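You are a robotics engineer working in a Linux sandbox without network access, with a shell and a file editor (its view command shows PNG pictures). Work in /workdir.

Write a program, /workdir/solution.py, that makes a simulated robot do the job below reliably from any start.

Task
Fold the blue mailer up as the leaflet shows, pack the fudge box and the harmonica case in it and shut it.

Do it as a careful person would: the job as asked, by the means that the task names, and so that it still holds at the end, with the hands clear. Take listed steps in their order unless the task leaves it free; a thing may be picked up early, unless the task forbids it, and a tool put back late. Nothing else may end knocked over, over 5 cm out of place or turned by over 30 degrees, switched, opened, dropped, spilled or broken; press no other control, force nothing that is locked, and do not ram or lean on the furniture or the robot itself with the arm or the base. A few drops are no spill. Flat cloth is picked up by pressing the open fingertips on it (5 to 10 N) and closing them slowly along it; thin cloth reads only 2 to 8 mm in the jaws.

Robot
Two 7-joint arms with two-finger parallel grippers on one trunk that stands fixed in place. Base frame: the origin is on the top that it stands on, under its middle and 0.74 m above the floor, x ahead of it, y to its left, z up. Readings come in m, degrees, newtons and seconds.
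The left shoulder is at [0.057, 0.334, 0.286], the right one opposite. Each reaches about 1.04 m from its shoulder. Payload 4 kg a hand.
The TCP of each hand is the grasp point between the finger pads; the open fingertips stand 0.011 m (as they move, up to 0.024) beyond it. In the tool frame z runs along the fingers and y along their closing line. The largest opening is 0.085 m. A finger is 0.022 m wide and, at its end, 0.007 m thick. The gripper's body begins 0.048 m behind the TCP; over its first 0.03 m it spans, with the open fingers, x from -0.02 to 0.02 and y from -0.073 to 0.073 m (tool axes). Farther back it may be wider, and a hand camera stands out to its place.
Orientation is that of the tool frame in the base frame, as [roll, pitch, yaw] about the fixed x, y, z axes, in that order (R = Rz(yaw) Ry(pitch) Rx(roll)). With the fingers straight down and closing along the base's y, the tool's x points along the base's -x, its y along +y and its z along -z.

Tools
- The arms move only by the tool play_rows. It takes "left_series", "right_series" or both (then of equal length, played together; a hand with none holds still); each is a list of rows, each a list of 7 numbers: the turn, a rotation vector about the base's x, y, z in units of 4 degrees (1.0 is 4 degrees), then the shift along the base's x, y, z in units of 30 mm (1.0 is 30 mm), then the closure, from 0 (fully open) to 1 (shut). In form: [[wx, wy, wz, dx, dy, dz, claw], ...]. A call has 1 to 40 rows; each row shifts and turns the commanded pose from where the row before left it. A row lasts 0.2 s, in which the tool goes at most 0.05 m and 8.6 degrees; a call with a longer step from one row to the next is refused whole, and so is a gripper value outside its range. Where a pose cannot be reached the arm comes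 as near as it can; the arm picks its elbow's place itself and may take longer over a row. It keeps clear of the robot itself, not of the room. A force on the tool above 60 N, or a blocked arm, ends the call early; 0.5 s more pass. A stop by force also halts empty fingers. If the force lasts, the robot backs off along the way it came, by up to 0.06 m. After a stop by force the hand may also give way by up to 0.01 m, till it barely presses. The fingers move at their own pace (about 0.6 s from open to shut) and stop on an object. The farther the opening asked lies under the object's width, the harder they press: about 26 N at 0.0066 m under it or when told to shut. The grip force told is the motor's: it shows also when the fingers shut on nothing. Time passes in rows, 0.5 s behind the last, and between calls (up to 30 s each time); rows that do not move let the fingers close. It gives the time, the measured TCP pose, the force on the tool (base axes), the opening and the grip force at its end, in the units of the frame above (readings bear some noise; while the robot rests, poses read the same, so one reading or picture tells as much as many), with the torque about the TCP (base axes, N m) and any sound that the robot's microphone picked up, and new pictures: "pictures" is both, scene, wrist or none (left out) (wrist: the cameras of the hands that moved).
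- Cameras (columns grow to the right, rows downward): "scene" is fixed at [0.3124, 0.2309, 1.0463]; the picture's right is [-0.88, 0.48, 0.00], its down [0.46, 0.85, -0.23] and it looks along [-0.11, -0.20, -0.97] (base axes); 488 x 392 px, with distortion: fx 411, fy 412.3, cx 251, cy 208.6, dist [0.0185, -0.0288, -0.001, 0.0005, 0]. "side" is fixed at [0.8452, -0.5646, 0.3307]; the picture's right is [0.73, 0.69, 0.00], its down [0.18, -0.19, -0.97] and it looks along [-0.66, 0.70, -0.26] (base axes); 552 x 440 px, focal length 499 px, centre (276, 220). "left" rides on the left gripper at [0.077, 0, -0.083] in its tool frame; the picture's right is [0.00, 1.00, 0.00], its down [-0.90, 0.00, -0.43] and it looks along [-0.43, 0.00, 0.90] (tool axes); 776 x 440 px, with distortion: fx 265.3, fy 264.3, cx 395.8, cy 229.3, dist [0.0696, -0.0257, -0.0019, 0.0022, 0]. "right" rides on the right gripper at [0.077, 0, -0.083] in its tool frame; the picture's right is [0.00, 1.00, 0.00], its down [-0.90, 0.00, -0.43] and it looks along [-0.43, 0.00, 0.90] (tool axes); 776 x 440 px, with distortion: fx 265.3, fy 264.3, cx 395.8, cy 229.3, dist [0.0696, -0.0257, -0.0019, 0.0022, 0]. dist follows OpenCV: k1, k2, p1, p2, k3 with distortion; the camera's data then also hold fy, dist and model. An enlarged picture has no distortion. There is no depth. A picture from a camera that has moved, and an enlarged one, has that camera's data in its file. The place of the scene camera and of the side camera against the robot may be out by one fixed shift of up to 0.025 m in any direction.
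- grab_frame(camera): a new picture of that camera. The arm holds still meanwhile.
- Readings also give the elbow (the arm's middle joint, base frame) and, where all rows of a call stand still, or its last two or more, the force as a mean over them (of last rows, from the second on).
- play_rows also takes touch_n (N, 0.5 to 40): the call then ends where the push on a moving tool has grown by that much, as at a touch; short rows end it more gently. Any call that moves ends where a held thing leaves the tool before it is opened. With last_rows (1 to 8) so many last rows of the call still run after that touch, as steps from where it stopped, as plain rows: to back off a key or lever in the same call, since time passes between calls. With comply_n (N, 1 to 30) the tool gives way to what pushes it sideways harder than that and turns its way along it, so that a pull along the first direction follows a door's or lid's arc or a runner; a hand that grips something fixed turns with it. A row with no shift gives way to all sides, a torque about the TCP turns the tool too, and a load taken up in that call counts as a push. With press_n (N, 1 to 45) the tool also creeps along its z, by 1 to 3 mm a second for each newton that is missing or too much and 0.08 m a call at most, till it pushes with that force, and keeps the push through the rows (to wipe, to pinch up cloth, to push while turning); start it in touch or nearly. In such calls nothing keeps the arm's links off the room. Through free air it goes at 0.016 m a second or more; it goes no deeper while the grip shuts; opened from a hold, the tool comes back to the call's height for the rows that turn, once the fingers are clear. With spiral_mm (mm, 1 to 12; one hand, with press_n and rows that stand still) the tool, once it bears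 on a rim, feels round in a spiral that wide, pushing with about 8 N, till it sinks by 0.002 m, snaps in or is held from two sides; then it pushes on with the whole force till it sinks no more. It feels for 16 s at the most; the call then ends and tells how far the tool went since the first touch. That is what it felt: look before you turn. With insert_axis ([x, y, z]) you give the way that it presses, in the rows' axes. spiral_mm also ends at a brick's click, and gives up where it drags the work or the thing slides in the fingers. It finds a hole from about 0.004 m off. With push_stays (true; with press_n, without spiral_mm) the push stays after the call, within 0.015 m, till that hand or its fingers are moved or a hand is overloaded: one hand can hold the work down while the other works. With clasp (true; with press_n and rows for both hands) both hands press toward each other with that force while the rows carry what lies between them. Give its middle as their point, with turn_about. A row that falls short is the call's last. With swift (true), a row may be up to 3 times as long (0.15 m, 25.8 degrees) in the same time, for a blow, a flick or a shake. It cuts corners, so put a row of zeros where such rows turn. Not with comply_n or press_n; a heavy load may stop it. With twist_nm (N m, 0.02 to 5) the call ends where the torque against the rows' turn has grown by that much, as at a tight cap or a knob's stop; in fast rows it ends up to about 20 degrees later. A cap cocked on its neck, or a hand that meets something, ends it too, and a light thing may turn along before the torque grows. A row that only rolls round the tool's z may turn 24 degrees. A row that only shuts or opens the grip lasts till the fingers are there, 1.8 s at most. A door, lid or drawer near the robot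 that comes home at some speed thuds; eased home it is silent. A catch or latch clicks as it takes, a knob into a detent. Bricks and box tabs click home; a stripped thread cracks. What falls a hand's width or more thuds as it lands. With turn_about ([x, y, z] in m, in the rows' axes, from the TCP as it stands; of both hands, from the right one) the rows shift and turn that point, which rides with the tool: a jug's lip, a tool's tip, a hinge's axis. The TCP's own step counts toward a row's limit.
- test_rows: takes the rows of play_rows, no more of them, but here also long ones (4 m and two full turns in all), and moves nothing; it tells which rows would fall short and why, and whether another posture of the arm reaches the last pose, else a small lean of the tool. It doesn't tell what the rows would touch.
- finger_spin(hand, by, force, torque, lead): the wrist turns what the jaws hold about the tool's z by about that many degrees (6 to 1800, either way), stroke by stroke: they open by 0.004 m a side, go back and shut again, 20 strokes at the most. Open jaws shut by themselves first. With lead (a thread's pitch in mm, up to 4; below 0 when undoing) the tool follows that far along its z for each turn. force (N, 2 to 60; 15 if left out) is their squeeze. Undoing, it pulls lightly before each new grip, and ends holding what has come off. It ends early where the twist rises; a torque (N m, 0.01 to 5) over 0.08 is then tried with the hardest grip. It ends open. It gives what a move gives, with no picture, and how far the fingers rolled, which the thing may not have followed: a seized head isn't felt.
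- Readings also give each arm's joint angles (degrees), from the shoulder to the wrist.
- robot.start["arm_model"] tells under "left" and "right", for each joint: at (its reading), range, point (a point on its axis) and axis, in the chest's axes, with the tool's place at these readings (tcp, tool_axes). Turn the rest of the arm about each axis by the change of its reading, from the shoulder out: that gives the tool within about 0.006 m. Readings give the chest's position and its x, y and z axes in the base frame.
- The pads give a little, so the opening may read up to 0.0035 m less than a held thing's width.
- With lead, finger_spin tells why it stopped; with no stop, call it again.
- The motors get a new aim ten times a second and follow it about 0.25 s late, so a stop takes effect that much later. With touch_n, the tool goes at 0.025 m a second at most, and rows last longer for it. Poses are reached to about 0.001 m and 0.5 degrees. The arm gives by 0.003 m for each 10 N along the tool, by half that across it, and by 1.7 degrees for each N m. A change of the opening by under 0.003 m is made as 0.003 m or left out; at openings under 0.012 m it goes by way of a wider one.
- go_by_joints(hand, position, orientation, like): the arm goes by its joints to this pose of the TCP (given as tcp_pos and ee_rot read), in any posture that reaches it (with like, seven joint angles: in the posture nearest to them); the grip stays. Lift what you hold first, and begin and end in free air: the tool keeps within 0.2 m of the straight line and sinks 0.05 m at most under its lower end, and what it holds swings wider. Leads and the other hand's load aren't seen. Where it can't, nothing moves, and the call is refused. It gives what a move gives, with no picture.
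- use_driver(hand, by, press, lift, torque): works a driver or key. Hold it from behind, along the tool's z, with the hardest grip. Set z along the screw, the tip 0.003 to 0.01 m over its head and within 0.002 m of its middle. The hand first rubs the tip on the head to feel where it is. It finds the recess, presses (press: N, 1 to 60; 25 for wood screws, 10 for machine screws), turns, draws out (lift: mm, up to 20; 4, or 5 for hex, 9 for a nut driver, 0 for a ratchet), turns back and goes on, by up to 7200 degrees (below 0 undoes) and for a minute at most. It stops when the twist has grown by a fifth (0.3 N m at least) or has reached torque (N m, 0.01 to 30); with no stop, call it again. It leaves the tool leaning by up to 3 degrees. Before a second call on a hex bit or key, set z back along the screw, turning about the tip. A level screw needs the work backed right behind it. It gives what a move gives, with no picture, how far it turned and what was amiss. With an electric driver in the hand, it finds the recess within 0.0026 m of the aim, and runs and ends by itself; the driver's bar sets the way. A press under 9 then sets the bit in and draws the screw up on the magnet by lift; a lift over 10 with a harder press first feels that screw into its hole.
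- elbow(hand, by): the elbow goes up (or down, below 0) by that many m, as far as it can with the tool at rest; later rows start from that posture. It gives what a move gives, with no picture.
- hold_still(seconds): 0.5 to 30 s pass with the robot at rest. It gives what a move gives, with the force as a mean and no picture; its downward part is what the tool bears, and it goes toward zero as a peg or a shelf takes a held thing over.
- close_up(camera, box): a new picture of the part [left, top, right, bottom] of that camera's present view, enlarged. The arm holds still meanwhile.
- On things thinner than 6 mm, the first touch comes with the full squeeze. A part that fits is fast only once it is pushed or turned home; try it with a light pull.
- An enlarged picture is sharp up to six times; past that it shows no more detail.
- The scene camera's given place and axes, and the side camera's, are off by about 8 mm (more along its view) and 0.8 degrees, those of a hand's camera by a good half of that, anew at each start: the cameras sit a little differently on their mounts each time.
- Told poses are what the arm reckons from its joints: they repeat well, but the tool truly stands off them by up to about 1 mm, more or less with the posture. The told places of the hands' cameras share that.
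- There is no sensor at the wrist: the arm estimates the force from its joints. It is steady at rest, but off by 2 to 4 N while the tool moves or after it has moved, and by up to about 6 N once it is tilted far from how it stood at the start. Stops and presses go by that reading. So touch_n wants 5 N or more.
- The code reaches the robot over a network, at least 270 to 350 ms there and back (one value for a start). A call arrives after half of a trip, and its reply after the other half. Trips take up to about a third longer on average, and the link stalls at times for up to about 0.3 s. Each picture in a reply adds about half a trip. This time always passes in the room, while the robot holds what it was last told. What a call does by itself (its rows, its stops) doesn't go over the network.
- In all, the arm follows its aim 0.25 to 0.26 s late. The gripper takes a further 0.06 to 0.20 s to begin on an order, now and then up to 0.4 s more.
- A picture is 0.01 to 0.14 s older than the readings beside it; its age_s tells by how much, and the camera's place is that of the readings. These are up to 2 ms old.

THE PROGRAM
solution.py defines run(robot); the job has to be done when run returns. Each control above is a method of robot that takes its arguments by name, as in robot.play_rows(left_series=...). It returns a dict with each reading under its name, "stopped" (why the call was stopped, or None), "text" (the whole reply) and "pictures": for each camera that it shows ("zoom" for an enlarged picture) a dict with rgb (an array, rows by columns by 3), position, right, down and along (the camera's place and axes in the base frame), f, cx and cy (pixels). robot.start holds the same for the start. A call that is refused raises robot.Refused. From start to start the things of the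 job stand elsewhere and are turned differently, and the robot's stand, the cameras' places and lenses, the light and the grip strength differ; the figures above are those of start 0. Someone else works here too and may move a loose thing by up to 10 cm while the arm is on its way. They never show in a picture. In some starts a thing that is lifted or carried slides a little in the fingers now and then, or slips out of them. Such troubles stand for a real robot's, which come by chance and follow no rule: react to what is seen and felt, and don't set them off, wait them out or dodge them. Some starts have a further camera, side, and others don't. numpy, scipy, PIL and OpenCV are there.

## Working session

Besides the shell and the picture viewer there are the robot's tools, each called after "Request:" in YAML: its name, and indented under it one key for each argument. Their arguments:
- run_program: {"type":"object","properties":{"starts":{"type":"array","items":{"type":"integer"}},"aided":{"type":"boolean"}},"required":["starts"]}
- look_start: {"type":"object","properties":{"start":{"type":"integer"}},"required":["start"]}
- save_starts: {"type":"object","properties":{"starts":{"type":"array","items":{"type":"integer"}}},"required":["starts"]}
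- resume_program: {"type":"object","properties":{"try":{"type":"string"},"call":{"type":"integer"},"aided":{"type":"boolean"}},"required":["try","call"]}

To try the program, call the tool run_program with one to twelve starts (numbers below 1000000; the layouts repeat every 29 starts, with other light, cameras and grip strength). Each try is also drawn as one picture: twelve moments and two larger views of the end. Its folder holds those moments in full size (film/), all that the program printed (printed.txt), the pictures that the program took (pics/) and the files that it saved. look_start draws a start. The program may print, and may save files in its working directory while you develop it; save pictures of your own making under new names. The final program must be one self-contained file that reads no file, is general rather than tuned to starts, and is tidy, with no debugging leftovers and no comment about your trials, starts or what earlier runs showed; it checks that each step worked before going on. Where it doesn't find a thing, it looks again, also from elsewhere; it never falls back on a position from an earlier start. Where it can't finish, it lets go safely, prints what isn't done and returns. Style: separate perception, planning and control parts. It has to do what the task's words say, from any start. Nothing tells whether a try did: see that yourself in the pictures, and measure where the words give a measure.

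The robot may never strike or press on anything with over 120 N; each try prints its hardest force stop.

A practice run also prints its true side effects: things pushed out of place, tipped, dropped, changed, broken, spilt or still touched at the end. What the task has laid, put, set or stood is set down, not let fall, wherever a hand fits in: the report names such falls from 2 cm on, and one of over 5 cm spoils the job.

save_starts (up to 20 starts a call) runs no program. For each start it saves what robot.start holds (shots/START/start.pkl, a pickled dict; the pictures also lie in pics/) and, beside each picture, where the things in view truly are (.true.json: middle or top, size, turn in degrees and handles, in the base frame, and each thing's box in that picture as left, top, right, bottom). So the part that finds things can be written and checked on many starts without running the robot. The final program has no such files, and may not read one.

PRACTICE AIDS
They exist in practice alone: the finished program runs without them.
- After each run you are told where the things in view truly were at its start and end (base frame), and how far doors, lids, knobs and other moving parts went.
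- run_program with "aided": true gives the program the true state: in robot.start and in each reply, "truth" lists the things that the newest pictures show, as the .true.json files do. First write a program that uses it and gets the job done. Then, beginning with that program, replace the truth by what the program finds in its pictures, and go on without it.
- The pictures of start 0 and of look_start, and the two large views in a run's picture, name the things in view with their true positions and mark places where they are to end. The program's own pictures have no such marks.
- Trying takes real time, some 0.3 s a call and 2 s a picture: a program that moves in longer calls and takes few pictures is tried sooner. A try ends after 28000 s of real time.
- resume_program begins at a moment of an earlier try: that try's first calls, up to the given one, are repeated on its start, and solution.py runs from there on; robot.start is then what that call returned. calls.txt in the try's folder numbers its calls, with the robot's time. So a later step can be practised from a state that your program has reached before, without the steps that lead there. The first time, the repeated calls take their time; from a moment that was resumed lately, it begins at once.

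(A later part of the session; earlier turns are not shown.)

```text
truly, parts that move: blue mailer left front ear turns from 90 (shut) to 0 (open) degrees: -0 at the start, -14.9 to 119.3 on the way, 89.5 at the end; blue mailer front wall turns from 90 (shut) to 0 (open) degrees: 0 at the start, -7.2 to 142.6 on the way, 89.2 at the end; blue mailer left outer wall turns from 90 (shut) to 0 (open) degrees: -0 at the start, -0.1 to 90.4 on the way, 89.6 at the end; blue mailer left wall top turns from 90 (shut) to 0 (open) degrees: 0 at the start, -0.4 to 90.1 on the way, 86.3 at the end; blue mailer left inner wall turns from 90 (shut) to 0 (open) degrees: 0 at the start, 0 to 138.9 on the way, 93 at the end; blue mailer right front ear turns from 90 (shut) to 0 (open) degrees: -0 at the start, -14.9 to 116.7 on the way, 89.5 at the end; blue mailer left back ear turns from 90 (shut) to 0 (open) degrees: 0 at the start, -18 to 131.1 on the way, 89.5 at the end; blue mailer right outer wall turns from 90 (shut) to 0 (open) degrees: -0 at the start, -0.1 to 90.4 on the way, 89.6 at the end

start 449: the program ran to its end; ended at 369 s after 107 calls; force stops 0; side effects: none; picture: runs/099_start449/film.png
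truly, at the start (base frame, m): blue mailer middle [0.26, -0.041, 0.002], turned 75.0 degrees; fudge box middle [0.268, -0.342, 0.011], turned -63.0 degrees; blue mailer inside top [0.256, -0.04, 0.003], turned 75.0 degrees; harmonica case middle [0.229, 0.325, 0.011], turned 113.0 degrees; blue mailer right front ear middle [0.371, 0.042, 0.002], turned to -0.0 degrees (shut 90.0, open 0.0); blue mailer right inner wall middle [0.31, 0.145, 0.002], turned to 0.0 degrees (shut 90.0, open 0.0); blue mailer right wall top middle [0.301, 0.111, 0.002], turned to 0.0 degrees (shut 90.0, open 0.0); blue mailer right outer wall middle [0.292, 0.076, 0.002], turned to -0.0 degrees (shut 90.0, open 0.0); blue mailer left front ear middle [0.314, -0.168, 0.002], turned to -0.0 degrees (shut 90.0, open 0.0); blue mailer front wall middle [0.343, -0.063, 0.002], turned to 0.0 degrees (shut 90.0, open 0.0); blue mailer right back ear middle [0.206, 0.086, 0.002], turned to 0.0 degrees (shut 90.0, open 0.0); blue mailer left outer wall middle [0.229, -0.158, 0.002], turned to -0.0 degrees (shut 90.0, open 0.0); blue mailer left wall top middle [0.22, -0.192, 0.002], turned to 0.0 degrees (shut 90.0, open 0.0); blue mailer left inner wall middle [0.211, -0.226, 0.002], turned to 0.0 degrees (shut 90.0, open 0.0)
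truly, at the end (base frame, m): blue mailer middle [0.301, 0.017, 0.002], turned 91.0 degrees; fudge box middle [0.268, -0.342, 0.011], turned -63.0 degrees; blue mailer inside top [0.297, 0.017, 0.003], turned 91.0 degrees; harmonica case middle [0.229, 0.325, 0.011], turned 113.0 degrees; blue mailer right lid wing middle [0.139, 0.116, 0.051], turned to 0.1 degrees (shut 90.0, open 0.0); blue mailer left lid wing middle [0.141, -0.086, 0.051], turned to 0.6 degrees (shut 90.0, open 0.0); blue mailer right front ear middle [0.367, 0.126, 0.03], turned to 0.1 degrees (shut 90.0, open 0.0); blue mailer left front ear middle [0.369, -0.091, 0.03], turned to 0.0 degrees (shut 90.0, open 0.0); blue mailer right back ear middle [0.218, 0.125, 0.015], turned to 0.2 degrees (shut 90.0, open 0.0); blue mailer left back ear middle [0.22, -0.093, 0.015], turned to 0.7 degrees (shut 90.0, open 0.0); blue mailer left wall top middle [0.303, -0.14, 0.002], turned to -0.2 degrees (shut 90.0, open 0.0); blue mailer lid middle [0.14, 0.015, 0.05], turned to -1.2 degrees (shut 90.0, open 0.0); blue mailer right outer wall middle [0.3, 0.138, 0.002], turned to -0.0 degrees (shut 90.0, open 0.0); blue mailer right wall top middle [0.299, 0.174, 0.002], turned to 0.2 degrees (shut 90.0, open 0.0); blue mailer left inner wall middle [0.303, -0.175, 0.002], turned to 0.2 degrees (shut 90.0, open 0.0); blue mailer left outer wall middle [0.302, -0.104, 0.002], turned to 0.0 degrees (shut 90.0, open 0.0)
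truly, parts that move: blue mailer right front ear turns from 90 (shut) to 0 (open) degrees: -0 at the start, -0 to 0.1 on the way, 0.1 at the end; blue mailer right inner wall turns from 90 (shut) to 0 (open) degrees: 0 at the start, 0 to 0 on the way, -0 at the end; blue mailer right wall top turns from 90 (shut) to 0 (open) degrees: 0 at the start, 0 to 0.3 on the way, 0.2 at the end; blue mailer right outer wall turns from 90 (shut) to 0 (open) degrees: -0 at the start, -0.1 to 0.6 on the way, -0 at the end; blue mailer left front ear turns from 90 (shut) to 0 (open) degrees: -0 at the start, -0 to 0.1 on the way, 0 at the end; blue mailer front wall turns from 90 (shut) to 0 (open) degrees: 0 at the start, 0 to 119.2 on the way, 65.6 at the end; blue mailer right back ear turns from 90 (shut) to 0 (open) degrees: 0 at the start, 0 to 0.2 on the way, 0.2 at the end; blue mailer left outer wall turns from 90 (shut) to 0 (open) degrees: -0 at the start, -0.1 to 0.7 on the way, 0 at the end
Trouble in standing the back wall up: the back wall has not stayed up
Trouble in standing the back wall up: the back wall has not stayed up
Trouble in standing the back wall up: the back wall has not stayed up
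Trouble in standing the back wall up: the back wall has not stayed up
Not done: standing the back wall up, standing the front wall up, turning in the left ears, turning in the right ears, rolling in the left side wall, rolling in the right side wall, turning in the left lid wing, turning in the right lid wing, creasing the tuck, packing the fudge box, packing the harmonica case, shutting the lid, pushing the box back from the table's edge.

start 450: the program ran to its end; ended at 364 s after 129 calls; force stops 0; side effects: none; picture: runs/099_start450/film.png
truly, at the start (base frame, m): blue mailer middle [0.167, -0.112, 0.002], turned 81.0 degrees; fudge box middle [0.181, -0.385, 0.011], turned -15.0 degrees; blue mailer inside top [0.163, -0.111, 0.003], turned 81.0 degrees; harmonica case middle [0.008, 0.172, 0.011], turned 94.0 degrees; peg middle [0.226, -0.69, 0.008], turned 178.0 degrees; blue mailer right front ear middle [0.268, -0.017, 0.002], turned to -0.0 degrees (shut 90.0, open 0.0); peg middle [0.231, -0.75, 0.008], turned -175.0 degrees; blue mailer front wall middle [0.252, -0.125, 0.002], turned to 0.0 degrees (shut 90.0, open 0.0)
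truly, at the end (base frame, m): blue mailer middle [0.167, -0.112, 0.002], turned 81.0 degrees; fudge box middle [0.181, -0.385, 0.011], turned -15.0 degrees; blue mailer inside top [0.163, -0.111, 0.003], turned 81.0 degrees; harmonica case middle [0.008, 0.172, 0.011], turned 94.0 degrees; blue mailer front wall middle [0.252, -0.125, 0.002], turned to 0.0 degrees (shut 90.0, open 0.0); blue mailer right inner wall middle [0.197, 0.078, 0.002], turned to 0.0 degrees (shut 90.0, open 0.0); blue mailer left front ear middle [0.234, -0.232, 0.002], turned to -0.0 degrees (shut 90.0, open 0.0); blue mailer right front ear middle [0.268, -0.017, 0.002], turned to -0.0 degrees (shut 90.0, open 0.0); blue mailer right wall top middle [0.192, 0.043, 0.002], turned to 0.0 degrees (shut 90.0, open 0.0); blue mailer left outer wall middle [0.148, -0.231, 0.002], turned to -0.0 degrees (shut 90.0, open 0.0); blue mailer right outer wall middle [0.186, 0.008, 0.002], turned to -0.0 degrees (shut 90.0, open 0.0); blue mailer left wall top middle [0.143, -0.266, 0.002], turned to 0.0 degrees (shut 90.0, open 0.0); blue mailer back wall middle [0.082, -0.098, 0.002], turned to -0.0 degrees (shut 90.0, open 0.0); blue mailer left inner wall middle [0.137, -0.301, 0.002], turned to 0.0 degrees (shut 90.0, open 0.0); blue mailer left back ear middle [0.066, -0.206, 0.002], turned to 0.0 degrees (shut 90.0, open 0.0); blue mailer right back ear middle [0.1, 0.009, 0.002], turned to 0.0 degrees (shut 90.0, open 0.0)
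truly, parts that move: blue mailer right front ear turns from 90 (shut) to 0 (open) degrees: -0 at the start, -0 to -0 on the way, -0 at the end; blue mailer front wall turns from 90 (shut) to 0 (open) degrees: 0 at the start, 0 to 0 on the way, 0 at the end; blue mailer right inner wall turns from 90 (shut) to 0 (open) degrees: 0 at the start, 0 to 0 on the way, 0 at the end; blue mailer right wall top turns from 90 (shut) to 0 (open) degrees: 0 at the start, 0 to 0 on the way, 0 at the end; blue mailer right outer wall turns from 90 (shut) to 0 (open) degrees: -0 at the start, -0 to -0 on the way, -0 at the end; blue mailer right back ear turns from 90 (shut) to 0 (open) degrees: 0 at the start, 0 to 0 on the way, 0 at the end; blue mailer left front ear turns from 90 (shut) to 0 (open) degrees: -0 at the start, -0 to -0 on the way, -0 at the end; blue mailer left outer wall turns from 90 (shut) to 0 (open) degrees: -0 at the start, -0 to -0 on the way, -0 at the end
Trouble in laying the blank ready: the fudge box is not to be seen
Trouble in laying the blank ready: the fudge box is not to be seen
Trouble in laying the blank ready: the fudge box is not to be seen
Trouble in laying the blank ready: the fudge box is not to be seen
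Not done: laying the blank ready, lifting the front wall, creasing the back wall, standing the back wall up, standing the front wall up, turning in the left ears, turning in the right ears, rolling in the left side wall, rolling in the right side wall, turning in the left lid wing, turning in the right lid wing, creasing the tuck, packing the fudge box, packing the harmonica case, shutting the lid, pushing the box back from the table's edge.

start 451: the program ran to its end; ended at 760 s after 221 calls; force stops 0; side effects: none; picture: runs/099_start451/film.png
truly, at the start (base frame, m): blue mailer middle [0.155, 0.077, 0.002], turned 102.0 degrees; fudge box middle [0.198, -0.3, 0.011], turned -93.0 degrees; blue mailer inside top [0.151, 0.077, 0.003], turned 102.0 degrees; harmonica case middle [0.219, 0.339, 0.011], turned -155.0 degrees; blue mailer left front ear middle [0.261, -0.011, 0.002], turned to -0.0 degrees (shut 90.0, open 0.0); blue mailer left inner wall middle [0.195, -0.11, 0.002], turned to 0.0 degrees (shut 90.0, open 0.0); blue mailer left wall top middle [0.188, -0.076, 0.002], turned to 0.0 degrees (shut 90.0, open 0.0); blue mailer front wall middle [0.239, 0.095, 0.002], turned to 0.0 degrees (shut 90.0, open 0.0); blue mailer left outer wall middle [0.18, -0.041, 0.002], turned to -0.0 degrees (shut 90.0, open 0.0); blue mailer right front ear middle [0.215, 0.202, 0.002], turned to -0.0 degrees (shut 90.0, open 0.0)
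truly, at the end (base frame, m): blue mailer middle [0.264, 0.005, 0.002], turned 89.0 degrees; fudge box middle [0.268, 0.004, 0.014], turned 89.0 degrees; blue mailer inside top [0.26, 0.005, 0.003], turned 89.0 degrees; harmonica case middle [0.263, 0.006, 0.035], turned 88.0 degrees; blue mailer left wall top middle [0.262, -0.08, 0.067], turned to 87.2 degrees (shut 90.0, open 0.0); blue mailer right wall top middle [0.265, 0.09, 0.066], turned to 91.9 degrees (shut 90.0, open 0.0); blue mailer left front ear middle [0.292, -0.081, 0.033], turned to 89.5 degrees (shut 90.0, open 0.0); blue mailer right front ear middle [0.296, 0.09, 0.033], turned to 89.5 degrees (shut 90.0, open 0.0); blue mailer left outer wall middle [0.262, -0.083, 0.034], turned to 89.6 degrees (shut 90.0, open 0.0); blue mailer right outer wall middle [0.265, 0.094, 0.034], turned to 89.6 degrees (shut 90.0, open 0.0); blue mailer left lid wing middle [0.261, -0.068, 0.041], turned to 99.9 degrees (shut 90.0, open 0.0); blue mailer left inner wall middle [0.262, -0.076, 0.035], turned to 92.2 degrees (shut 90.0, open 0.0); blue mailer right lid wing middle [0.264, 0.078, 0.041], turned to 100.0 degrees (shut 90.0, open 0.0); blue mailer right inner wall middle [0.265, 0.086, 0.034], turned to 87.5 degrees (shut 90.0, open 0.0); blue mailer left back ear middle [0.232, -0.079, 0.032], turned to 89.5 degrees (shut 90.0, open 0.0); blue mailer right back ear middle [0.236, 0.091, 0.032], turned to 89.5 degrees (shut 90.0, open 0.0)
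truly, parts that move: blue mailer left front ear turns from 90 (shut) to 0 (open) degrees: -0 at the start, -16.9 to 119.6 on the way, 89.5 at the end; blue mailer left inner wall turns from 90 (shut) to 0 (open) degrees: 0 at the start, 0 to 139.3 on the way, 92.2 at the end; blue mailer left wall top turns from 90 (shut) to 0 (open) degrees: 0 at the start, -0.5 to 90.3 on the way, 87.2 at the end; blue mailer front wall turns from 90 (shut) to 0 (open) degrees: 0 at the start, -6.6 to 143.1 on the way, 89.2 at the end; blue mailer left outer wall turns from 90 (shut) to 0 (open) degrees: -0 at the start, -0.2 to 90.4 on the way, 89.6 at the end; blue mailer right front ear turns from 90 (shut) to 0 (open) degrees: -0 at the start, -16.9 to 118.9 on the way, 89.5 at the end; blue mailer left back ear turns from 90 (shut) to 0 (open) degrees: 0 at the start, -15.3 to 132.9 on the way, 89.5 at the end; blue mailer left lid wing turns from 90 (shut) to 0 (open) degrees: 0 at the start, 0 to 172 on the way, 99.9 at the end

start 452: the program ran to its end; ended at 725 s after 208 calls; force stops 0; side effects: none; picture: runs/099_start452/film.png
truly, at the start (base frame, m): blue mailer middle [0.214, -0.032, 0.002], turned 101.0 degrees; fudge box middle [0.225, -0.379, 0.011], turned -129.0 degrees; blue mailer inside top [0.21, -0.033, 0.003], turned 101.0 degrees; harmonica case middle [0.254, 0.284, 0.011], turned -138.0 degrees; blue mailer right front ear middle [0.277, 0.091, 0.002], turned to -0.0 degrees (shut 90.0, open 0.0); blue mailer front wall middle [0.299, -0.016, 0.002], turned to 0.0 degrees (shut 90.0, open 0.0); blue mailer left front ear middle [0.318, -0.123, 0.002], turned to -0.0 degrees (shut 90.0, open 0.0); blue mailer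 left inner wall middle [0.251, -0.221, 0.002], turned to 0.0 degrees (shut 90.0, open 0.0); blue mailer right outer wall middle [0.191, 0.087, 0.002], turned to -0.0 degrees (shut 90.0, open 0.0); blue mailer left wall top middle [0.244, -0.186, 0.002], turned to 0.0 degrees (shut 90.0, open 0.0); blue mailer right wall top middle [0.184, 0.122, 0.002], turned to 0.0 degrees (shut 90.0, open 0.0); blue mailer left outer wall middle [0.237, -0.151, 0.002], turned to -0.0 degrees (shut 90.0, open 0.0); blue mailer right inner wall middle [0.178, 0.156, 0.002], turned to 0.0 degrees (shut 90.0, open 0.0); blue mailer right back ear middle [0.11, 0.058, 0.002], turned to 0.0 degrees (shut 90.0, open 0.0)
truly, at the end (base frame, m): blue mailer middle [0.27, 0.005, 0.002], turned 89.0 degrees; fudge box middle [0.273, 0.006, 0.014], turned -91.0 degrees; blue mailer inside top [0.266, 0.005, 0.003], turned 89.0 degrees; harmonica case middle [0.267, 0.003, 0.035], turned 89.0 degrees; blue mailer left wall top middle [0.269, -0.08, 0.067], turned to 88.8 degrees (shut 90.0, open 0.0); blue mailer right wall top middle [0.27, 0.09, 0.066], turned to 91.7 degrees (shut 90.0, open 0.0); blue mailer left front ear middle [0.299, -0.08, 0.033], turned to 89.5 degrees (shut 90.0, open 0.0); blue mailer right front ear middle [0.301, 0.09, 0.033], turned to 89.5 degrees (shut 90.0, open 0.0); blue mailer left outer wall middle [0.269, -0.083, 0.034], turned to 89.6 degrees (shut 90.0, open 0.0); blue mailer right outer wall middle [0.271, 0.094, 0.034], turned to 89.6 degrees (shut 90.0, open 0.0); blue mailer left lid wing middle [0.268, -0.068, 0.041], turned to 100.1 degrees (shut 90.0, open 0.0); blue mailer left inner wall middle [0.269, -0.076, 0.035], turned to 90.6 degrees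 (shut 90.0, open 0.0); blue mailer right lid wing middle [0.269, 0.078, 0.041], turned to 100.1 degrees (shut 90.0, open 0.0); blue mailer right inner wall middle [0.27, 0.086, 0.034], turned to 87.6 degrees (shut 90.0, open 0.0); blue mailer left back ear middle [0.239, -0.08, 0.032], turned to 89.5 degrees (shut 90.0, open 0.0); blue mailer right back ear middle [0.241, 0.09, 0.032], turned to 89.5 degrees (shut 90.0, open 0.0)
truly, parts that move: blue mailer right front ear turns from 90 (shut) to 0 (open) degrees: -0 at the start, -17.3 to 121.7 on the way, 89.5 at the end; blue mailer front wall turns from 90 (shut) to 0 (open) degrees: 0 at the start, -6.7 to 143.5 on the way, 89.2 at the end; blue mailer left front ear turns from 90 (shut) to 0 (open) degrees: -0 at the start, -17.3 to 121.1 on the way, 89.5 at the end; blue mailer left inner wall turns from 90 (shut) to 0 (open) degrees: 0 at the start, 0 to 138.5 on the way, 90.6 at the end; blue mailer right outer wall turns from 90 (shut) to 0 (open) degrees: -0 at the start, -0.1 to 90.5 on the way, 89.6 at the end; blue mailer left wall top turns from 90 (shut) to 0 (open) degrees: 0 at the start, -0.4 to 92.1 on the way, 88.8 at the end; blue mailer right wall top turns from 90 (shut) to 0 (open) degrees: 0 at the start, 0 to 94.8 on the way, 91.7 at the end; blue mailer left outer wall turns from 90 (shut) to 0 (open) degrees: -0 at the start, -0 to 90.4 on the way, 89.6 at the end

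start 453: the program ran to its end; ended at 736 s after 208 calls; force stops 0; side effects: none; picture: runs/099_start453/film.png
truly, at the start (base frame, m): blue mailer middle [0.207, 0.123, 0.002], turned 93.0 degrees; fudge box middle [0.04, -0.151, 0.011], turned -2.0 degrees; blue mailer inside top [0.203, 0.123, 0.003], turned 93.0 degrees; harmonica case middle [0.22, 0.429, 0.011], turned 171.0 degrees; blue mailer left front ear middle [0.297, 0.018, 0.002], turned to -0.0 degrees (shut 90.0, open 0.0); blue mailer front wall middle [0.293, 0.127, 0.002], turned to 0.0 degrees (shut 90.0, open 0.0); blue mailer left outer wall middle [0.212, 0.002, 0.002], turned to -0.0 degrees (shut 90.0, open 0.0); blue mailer left wall top middle [0.214, -0.034, 0.002], turned to 0.0 degrees (shut 90.0, open 0.0); blue mailer left inner wall middle [0.215, -0.069, 0.002], turned to 0.0 degrees (shut 90.0, open 0.0); blue mailer right front ear middle [0.287, 0.235, 0.002], turned to -0.0 degrees (shut 90.0, open 0.0); blue mailer left back ear middle [0.127, 0.01, 0.002], turned to 0.0 degrees (shut 90.0, open 0.0); blue mailer back wall middle [0.12, 0.119, 0.002], turned to -0.0 degrees (shut 90.0, open 0.0); blue mailer right outer wall middle [0.202, 0.244, 0.002], turned to -0.0 degrees (shut 90.0, open 0.0); blue mailer right inner wall middle [0.199, 0.315, 0.002], turned to 0.0 degrees (shut 90.0, open 0.0); blue mailer right wall top middle [0.2, 0.28, 0.002], turned to 0.0 degrees (shut 90.0, open 0.0); blue mailer left lid wing middle [0.04, 0.015, 0.002], turned to 0.0 degrees (shut 90.0, open 0.0)
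truly, at the end (base frame, m): blue mailer middle [0.263, 0.007, 0.002], turned 90.0 degrees; fudge box middle [0.266, 0.009, 0.014], turned 90.0 degrees; blue mailer inside top [0.259, 0.007, 0.003], turned 90.0 degrees; harmonica case middle [0.263, 0.009, 0.035], turned 90.0 degrees; blue mailer left wall top middle [0.262, -0.078, 0.067], turned to 89.4 degrees (shut 90.0, open 0.0); blue mailer right wall top middle [0.263, 0.092, 0.066], turned to 91.7 degrees (shut 90.0, open 0.0); blue mailer left front ear middle [0.293, -0.078, 0.033], turned to 89.5 degrees (shut 90.0, open 0.0); blue mailer right front ear middle [0.293, 0.092, 0.033], turned to 89.5 degrees (shut 90.0, open 0.0); blue mailer left outer wall middle [0.262, -0.081, 0.034], turned to 89.6 degrees (shut 90.0, open 0.0); blue mailer right outer wall middle [0.263, 0.096, 0.034], turned to 89.6 degrees (shut 90.0, open 0.0); blue mailer left lid wing middle [0.261, -0.066, 0.041], turned to 99.9 degrees (shut 90.0, open 0.0); blue mailer left inner wall middle [0.262, -0.074, 0.035], turned to 89.9 degrees (shut 90.0, open 0.0); blue mailer right lid wing middle [0.262, 0.08, 0.041], turned to 99.8 degrees (shut 90.0, open 0.0); blue mailer right inner wall middle [0.263, 0.088, 0.034], turned to 87.7 degrees (shut 90.0, open 0.0); blue mailer left back ear middle [0.233, -0.078, 0.032], turned to 89.5 degrees (shut 90.0, open 0.0); blue mailer right back ear middle [0.233, 0.092, 0.032], turned to 89.5 degrees (shut 90.0, open 0.0)
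truly, parts that move: blue mailer left front ear turns from 90 (shut) to 0 (open) degrees: -0 at the start, -17.4 to 119.7 on the way, 89.5 at the end; blue mailer front wall turns from 90 (shut) to 0 (open) degrees: 0 at the start, -6.3 to 143.3 on the way, 89.3 at the end; blue mailer left outer wall turns from 90 (shut) to 0 (open) degrees: -0 at the start, -0.2 to 90.5 on the way, 89.6 at the end; blue mailer left wall top turns from 90 (shut) to 0 (open) degrees: 0 at the start, -0.5 to 92.6 on the way, 89.4 at the end; blue mailer left inner wall turns from 90 (shut) to 0 (open) degrees: 0 at the start, 0 to 138.9 on the way, 89.9 at the end; blue mailer right front ear turns from 90 (shut) to 0 (open) degrees: -0 at the start, -17.4 to 120.1 on the way, 89.5 at the end; blue mailer left back ear turns from 90 (shut) to 0 (open) degrees: 0 at the start, -15.2 to 132.7 on the way, 89.5 at the end; blue mailer back wall turns from 90 (shut) to 0 (open) degrees: -0 at the start, -0.1 to 143.5 on the way, 91 at the end

start 454: the program ran to its end; ended at 705 s after 201 calls; force stops 0; side effects: none; picture: runs/099_start454/film.png
truly, at the start (base frame, m): blue mailer middle [0.242, 0.064, 0.002], turned 95.0 degrees; fudge box middle [0.004, -0.212, 0.011], turned 74.0 degrees; blue mailer inside top [0.238, 0.063, 0.003], turned 95.0 degrees; harmonica case middle [0.236, 0.364, 0.011], turned 4.0 degrees; blue mailer left front ear middle [0.335, -0.038, 0.002], turned to -0.0 degrees (shut 90.0, open 0.0); blue mailer front wall middle [0.328, 0.071, 0.002], turned to 0.0 degrees (shut 90.0, open 0.0); blue mailer left wall top middle [0.255, -0.093, 0.002], turned to 0.0 degrees (shut 90.0, open 0.0); blue mailer left outer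 wall middle [0.252, -0.057, 0.002], turned to -0.0 degrees (shut 90.0, open 0.0); blue mailer left inner wall middle [0.257, -0.128, 0.002], turned to 0.0 degrees (shut 90.0, open 0.0); blue mailer right front ear middle [0.318, 0.179, 0.002], turned to -0.0 degrees (shut 90.0, open 0.0); blue mailer left back ear middle [0.166, -0.052, 0.002], turned to 0.0 degrees (shut 90.0, open 0.0); blue mailer back wall middle [0.155, 0.057, 0.002], turned to -0.0 degrees (shut 90.0, open 0.0); blue mailer right outer wall middle [0.232, 0.184, 0.002], turned to -0.0 degrees (shut 90.0, open 0.0); blue mailer right inner wall middle [0.226, 0.255, 0.002], turned to 0.0 degrees (shut 90.0, open 0.0); blue mailer right wall top middle [0.229, 0.22, 0.002], turned to 0.0 degrees (shut 90.0, open 0.0); blue mailer left lid wing middle [0.079, -0.051, 0.002], turned to 0.0 degrees (shut 90.0, open 0.0)
truly, at the end (base frame, m): blue mailer middle [0.26, 0.005, 0.002], turned 89.0 degrees; fudge box middle [0.264, 0.007, 0.014], turned 90.0 degrees; blue mailer inside top [0.256, 0.005, 0.003], turned 89.0 degrees; harmonica case middle [0.26, 0.006, 0.035], turned -91.0 degrees; blue mailer left wall top middle [0.259, -0.08, 0.067], turned to 88.9 degrees (shut 90.0, open 0.0); blue mailer right wall top middle [0.261, 0.09, 0.066], turned to 91.6 degrees (shut 90.0, open 0.0); blue mailer left front ear middle [0.29, -0.081, 0.033], turned to 89.5 degrees (shut 90.0, open 0.0); blue mailer right front ear middle [0.292, 0.089, 0.033], turned to 89.5 degrees (shut 90.0, open 0.0); blue mailer left outer wall middle [0.259, -0.084, 0.034], turned to 89.6 degrees (shut 90.0, open 0.0); blue mailer left lid wing middle [0.258, -0.068, 0.041], turned to 99.9 degrees (shut 90.0,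 open 0.0); blue mailer left inner wall middle [0.259, -0.077, 0.035], turned to 90.5 degrees (shut 90.0, open 0.0); blue mailer right outer wall middle [0.262, 0.093, 0.034], turned to 89.6 degrees (shut 90.0, open 0.0); blue mailer right lid wing middle [0.26, 0.078, 0.041], turned to 99.9 degrees (shut 90.0, open 0.0); blue mailer right inner wall middle [0.261, 0.086, 0.034], turned to 87.8 degrees (shut 90.0, open 0.0); blue mailer left back ear middle [0.23, -0.08, 0.032], turned to 89.5 degrees (shut 90.0, open 0.0); blue mailer right back ear middle [0.232, 0.09, 0.032], turned to 89.5 degrees (shut 90.0, open 0.0)
truly, parts that move: blue mailer left front ear turns from 90 (shut) to 0 (open) degrees: -0 at the start, -16.8 to 119 on the way, 89.5 at the end; blue mailer front wall turns from 90 (shut) to 0 (open) degrees: 0 at the start, -6.8 to 143 on the way, 89.2 at the end; blue mailer left wall top turns from 90 (shut) to 0 (open) degrees: 0 at the start, -0.4 to 91.9 on the way, 88.9 at the end; blue mailer left outer wall turns from 90 (shut) to 0 (open) degrees: -0 at the start, -0.2 to 90.4 on the way, 89.6 at the end; blue mailer left inner wall turns from 90 (shut) to 0 (open) degrees: 0 at the start, 0 to 138.8 on the way, 90.5 at the end; blue mailer right front ear turns from 90 (shut) to 0 (open) degrees: -0 at the start, -16.8 to 122.2 on the way, 89.5 at the end; blue mailer left back ear turns from 90 (shut) to 0 (open) degrees: 0 at the start, -16.9 to 132.2 on the way, 89.5 at the end; blue mailer back wall turns from 90 (shut) to 0 (open) degrees: -0 at the start, -0.1 to 144 on the way, 91.1 at the end

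start 455: the program ran to its end; ended at 683 s after 193 calls; force stops 0; side effects: none; picture: runs/099_start455/film.png
truly, at the start (base frame, m): blue mailer middle [0.24, -0.023, 0.002], turned 116.0 degrees; fudge box middle [0.219, -0.389, 0.011], turned 14.0 degrees; blue mailer inside top [0.237, -0.024, 0.003], turned 116.0 degrees; harmonica case middle [0.191, 0.364, 0.011], turned 167.0 degrees; blue mailer right front ear middle [0.269, 0.113, 0.002], turned to -0.0 degrees (shut 90.0, open 0.0); blue mailer front wall middle [0.318, 0.015, 0.002], turned to 0.0 degrees (shut 90.0, open 0.0); blue mailer left inner wall middle [0.324, -0.195, 0.002], turned to 0.0 degrees (shut 90.0, open 0.0); blue mailer left wall top middle [0.309, -0.164, 0.002], turned to 0.0 degrees (shut 90.0, open 0.0); blue mailer left front ear middle [0.364, -0.083, 0.002], turned to -0.0 degrees (shut 90.0, open 0.0); blue mailer right outer wall middle [0.187, 0.086, 0.002], turned to -0.0 degrees (shut 90.0, open 0.0); blue mailer right wall top middle [0.172, 0.119, 0.002], turned to 0.0 degrees (shut 90.0, open 0.0); blue mailer left outer wall middle [0.293, -0.131, 0.002], turned to -0.0 degrees (shut 90.0, open 0.0); blue mailer right inner wall middle [0.156, 0.15, 0.002], turned to 0.0 degrees (shut 90.0, open 0.0); blue mailer left back ear middle [0.211, -0.158, 0.002], turned to 0.0 degrees (shut 90.0, open 0.0); blue mailer right back ear middle [0.116, 0.038, 0.002], turned to 0.0 degrees (shut 90.0, open 0.0); blue mailer back wall middle [0.162, -0.06, 0.002], turned to -0.0 degrees (shut 90.0, open 0.0)
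truly, at the end (base frame, m): blue mailer middle [0.262, 0.005, 0.002], turned 90.0 degrees; fudge box middle [0.264, 0.003, 0.014], turned 90.0 degrees; blue mailer inside top [0.258, 0.005, 0.003], turned 90.0 degrees; harmonica case middle [0.263, 0.005, 0.035], turned 90.0 degrees; blue mailer right wall top middle [0.263, 0.09, 0.066], turned to 91.9 degrees (shut 90.0, open 0.0); blue mailer left wall top middle [0.261, -0.08, 0.067], turned to 85.8 degrees (shut 90.0, open 0.0); blue mailer right front ear middle [0.293, 0.09, 0.033], turned to 89.5 degrees (shut 90.0, open 0.0); blue mailer left front ear middle [0.292, -0.081, 0.033], turned to 89.5 degrees (shut 90.0, open 0.0); blue mailer right outer wall middle [0.263, 0.093, 0.034], turned to 89.6 degrees (shut 90.0, open 0.0); blue mailer left outer wall middle [0.261, -0.084, 0.034], turned to 89.6 degrees (shut 90.0, open 0.0); blue mailer right lid wing middle [0.261, 0.078, 0.041], turned to 99.8 degrees (shut 90.0, open 0.0); blue mailer right inner wall middle [0.263, 0.086, 0.034], turned to 87.5 degrees (shut 90.0, open 0.0); blue mailer left inner wall middle [0.261, -0.077, 0.035], turned to 93.5 degrees (shut 90.0, open 0.0); blue mailer left lid wing middle [0.26, -0.068, 0.041], turned to 99.8 degrees (shut 90.0, open 0.0); blue mailer right back ear middle [0.233, 0.09, 0.032], turned to 89.5 degrees (shut 90.0, open 0.0); blue mailer left back ear middle [0.232, -0.08, 0.032], turned to 89.5 degrees (shut 90.0, open 0.0)
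truly, parts that move: blue mailer right front ear turns from 90 (shut) to 0 (open) degrees: -0 at the start, -19.4 to 114.7 on the way, 89.5 at the end; blue mailer front wall turns from 90 (shut) to 0 (open) degrees: 0 at the start, -6.9 to 144.1 on the way, 89.2 at the end; blue mailer left inner wall turns from 90 (shut) to 0 (open) degrees: 0 at the start, 0 to 138.8 on the way, 93.5 at the end; blue mailer left wall top turns from 90 (shut) to 0 (open) degrees: 0 at the start, -0.5 to 89.9 on the way, 85.8 at the end; blue mailer left front ear turns from 90 (shut) to 0 (open) degrees: -0 at the start, -19.4 to 121.1 on the way, 89.5 at the end; blue mailer right outer wall turns from 90 (shut) to 0 (open) degrees: -0 at the start, -0.1 to 90.5 on the way, 89.6 at the end; blue mailer right wall top turns from 90 (shut) to 0 (open) degrees: 0 at the start, 0 to 94.9 on the way, 91.9 at the end; blue mailer left outer wall turns from 90 (shut) to 0 (open) degrees: -0 at the start, -0.1 to 90.4 on the way, 89.6 at the end

start 467: the program ran to its end; ended at 742 s after 221 calls; force stops 0; side effects: none; picture: runs/099_start467/film.png
truly, at the start (base frame, m): blue mailer middle [0.205, -0.025, 0.002], turned 116.0 degrees; fudge box middle [0.17, -0.403, 0.011], turned -115.0 degrees; blue mailer inside top [0.202, -0.027, 0.003], turned 116.0 degrees; harmonica case middle [0.196, 0.25, 0.011], turned -13.0 degrees; folded teal t-shirt middle [0.083, -0.705, 0.031], turned 91.0 degrees; folded blue t-shirt middle [0.08, -0.709, 0.01], turned 89.0 degrees; peg middle [0.276, -0.69, 0.008], turned 178.0 degrees; peg middle [0.281, -0.75, 0.008], turned -175.0 degrees; peg middle [0.276, -0.82, 0.008], turned 168.0 degrees; blue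 mailer left front ear middle [0.329, -0.086, 0.002], turned to -0.0 degrees (shut 90.0, open 0.0); blue mailer front wall middle [0.283, 0.013, 0.002], turned to 0.0 degrees (shut 90.0, open 0.0); blue mailer right front ear middle [0.234, 0.11, 0.002], turned to -0.0 degrees (shut 90.0, open 0.0)
truly, at the end (base frame, m): blue mailer middle [0.261, 0.004, 0.002], turned 88.0 degrees; fudge box middle [0.265, 0.003, 0.014], turned 88.0 degrees; blue mailer inside top [0.257, 0.004, 0.003], turned 88.0 degrees; harmonica case middle [0.26, 0.003, 0.035], turned -92.0 degrees; blue mailer left wall top middle [0.259, -0.081, 0.067], turned to 88.3 degrees (shut 90.0, open 0.0); blue mailer right wall top middle [0.264, 0.089, 0.066], turned to 91.8 degrees (shut 90.0, open 0.0); blue mailer left front ear middle [0.29, -0.082, 0.033], turned to 89.5 degrees (shut 90.0, open 0.0); blue mailer right front ear middle [0.294, 0.088, 0.033], turned to 89.5 degrees (shut 90.0, open 0.0); blue mailer left outer wall middle [0.259, -0.085, 0.034], turned to 89.6 degrees (shut 90.0, open 0.0); blue mailer right outer wall middle [0.264, 0.092, 0.034], turned to 89.6 degrees (shut 90.0, open 0.0); blue mailer left lid wing middle [0.258, -0.069, 0.041], turned to 99.8 degrees (shut 90.0, open 0.0); blue mailer left inner wall middle [0.259, -0.078, 0.035], turned to 91.1 degrees (shut 90.0, open 0.0); blue mailer right lid wing middle [0.262, 0.077, 0.041], turned to 99.7 degrees (shut 90.0, open 0.0); blue mailer right inner wall middle [0.264, 0.085, 0.034], turned to 87.6 degrees (shut 90.0, open 0.0); blue mailer left back ear middle [0.23, -0.08, 0.032], turned to 89.5 degrees (shut 90.0, open 0.0); blue mailer right back ear middle [0.234, 0.09, 0.032], turned to 89.5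 degrees (shut 90.0, open 0.0)
truly, parts that move: blue mailer left front ear turns from 90 (shut) to 0 (open) degrees: -0 at the start, -17 to 119.9 on the way, 89.5 at the end; blue mailer front wall turns from 90 (shut) to 0 (open) degrees: 0 at the start, -7.1 to 143.3 on the way, 89.2 at the end; blue mailer right front ear turns from 90 (shut) to 0 (open) degrees: -0 at the start, -17 to 122.3 on the way, 89.5 at the end; blue mailer right outer wall turns from 90 (shut) to 0 (open) degrees: -0 at the start, -0.1 to 90.4 on the way, 89.6 at the end; blue mailer right wall top turns from 90 (shut) to 0 (open) degrees: 0 at the start, 0 to 94.9 on the way, 91.8 at the end; blue mailer right inner wall turns from 90 (shut) to 0 (open) degrees: 0 at the start, 0 to 139.4 on the way, 87.6 at the end; blue mailer right back ear turns from 90 (shut) to 0 (open) degrees: 0 at the start, -18 to 133.3 on the way, 89.5 at the end; blue mailer left outer wall turns from 90 (shut) to 0 (open) degrees: -0 at the start, -0.2 to 90.4 on the way, 89.6 at the end

start 514: the program ran to its end; ended at 1010 s after 328 calls; force stops 0; side effects: none; picture: runs/099_start514/film.png
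truly, at the start (base frame, m): blue mailer middle [0.109, 0.151, 0.002], turned 88.0 degrees; fudge box middle [0.102, -0.195, 0.011], turned 158.0 degrees; blue mailer inside top [0.105, 0.151, 0.003], turned 88.0 degrees; harmonica case middle [0.004, 0.445, 0.011], turned -157.0 degrees; blue mailer left front ear middle [0.191, 0.039, 0.002], turned to -0.0 degrees (shut 90.0, open 0.0); blue mailer front wall middle [0.195, 0.148, 0.002], turned to 0.0 degrees (shut 90.0, open 0.0); blue mailer left outer wall middle [0.105, 0.03, 0.002], turned to -0.0 degrees (shut 90.0, open 0.0); blue mailer left wall top middle [0.104, -0.006, 0.002], turned to 0.0 degrees (shut 90.0, open 0.0); blue mailer left inner wall middle [0.103, -0.041, 0.002], turned to 0.0 degrees (shut 90.0, open 0.0); blue mailer right front ear middle [0.197, 0.257, 0.002], turned to -0.0 degrees (shut 90.0, open 0.0)
truly, at the end (base frame, m): blue mailer middle [0.164, 0.01, 0.002], turned 88.0 degrees; fudge box middle [0.167, 0.013, 0.014], turned -92.0 degrees; blue mailer inside top [0.16, 0.01, 0.003], turned 88.0 degrees; harmonica case middle [0.164, 0.011, 0.035], turned -92.0 degrees; blue mailer right wall top middle [0.167, 0.096, 0.067], turned to 88.3 degrees (shut 90.0, open 0.0); blue mailer left wall top middle [0.162, -0.075, 0.067], turned to 90.5 degrees (shut 90.0, open 0.0); blue mailer right front ear middle [0.197, 0.094, 0.033], turned to 89.5 degrees (shut 90.0, open 0.0); blue mailer left front ear middle [0.192, -0.076, 0.033], turned to 89.5 degrees (shut 90.0, open 0.0); blue mailer right outer wall middle [0.167, 0.099, 0.034], turned to 89.6 degrees (shut 90.0, open 0.0); blue mailer left outer wall middle [0.161, -0.078, 0.034], turned to 89.6 degrees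 (shut 90.0, open 0.0); blue mailer right lid wing middle [0.165, 0.083, 0.041], turned to 99.7 degrees (shut 90.0, open 0.0); blue mailer left lid wing middle [0.161, -0.063, 0.041], turned to 99.7 degrees (shut 90.0, open 0.0); blue mailer right inner wall middle [0.167, 0.092, 0.035], turned to 91.0 degrees (shut 90.0, open 0.0); blue mailer left inner wall middle [0.162, -0.071, 0.035], turned to 88.9 degrees (shut 90.0, open 0.0); blue mailer left back ear middle [0.132, -0.074, 0.032], turned to 89.5 degrees (shut 90.0, open 0.0); blue mailer lid middle [0.164, 0.01, 0.065], turned to 90.8 degrees (shut 90.0, open 0.0)
truly, parts that move: blue mailer left front ear turns from 90 (shut) to 0 (open) degrees: -0 at the start, -18.8 to 122.9 on the way, 89.5 at the end; blue mailer front wall turns from 90 (shut) to 0 (open) degrees: 0 at the start, -5.8 to 143.8 on the way, 89.3 at the end; blue mailer left outer wall turns from 90 (shut) to 0 (open) degrees: -0 at the start, -0.6 to 90.5 on the way, 89.6 at the end; blue mailer left wall top turns from 90 (shut) to 0 (open) degrees: 0 at the start, -0.5 to 93.9 on the way, 90.5 at the end; blue mailer left inner wall turns from 90 (shut) to 0 (open) degrees: 0 at the start, 0 to 139 on the way, 88.9 at the end; blue mailer right front ear turns from 90 (shut) to 0 (open) degrees: -0 at the start, -18.8 to 129.5 on the way, 89.5 at the end; blue mailer right outer wall turns from 90 (shut) to 0 (open) degrees: -0 at the start, -0.2 to 90.5 on the way, 89.6 at the end; blue mailer right wall top turns from 90 (shut) to 0 (open) degrees: 0 at the start, 0 to 91.5 on the way, 88.3 at the end
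Trouble in laying the blank ready: the harmonica case is not between the fingers
Trouble in packing the fudge box: stopped in row 6 (right hand): the held thing left the tool
```

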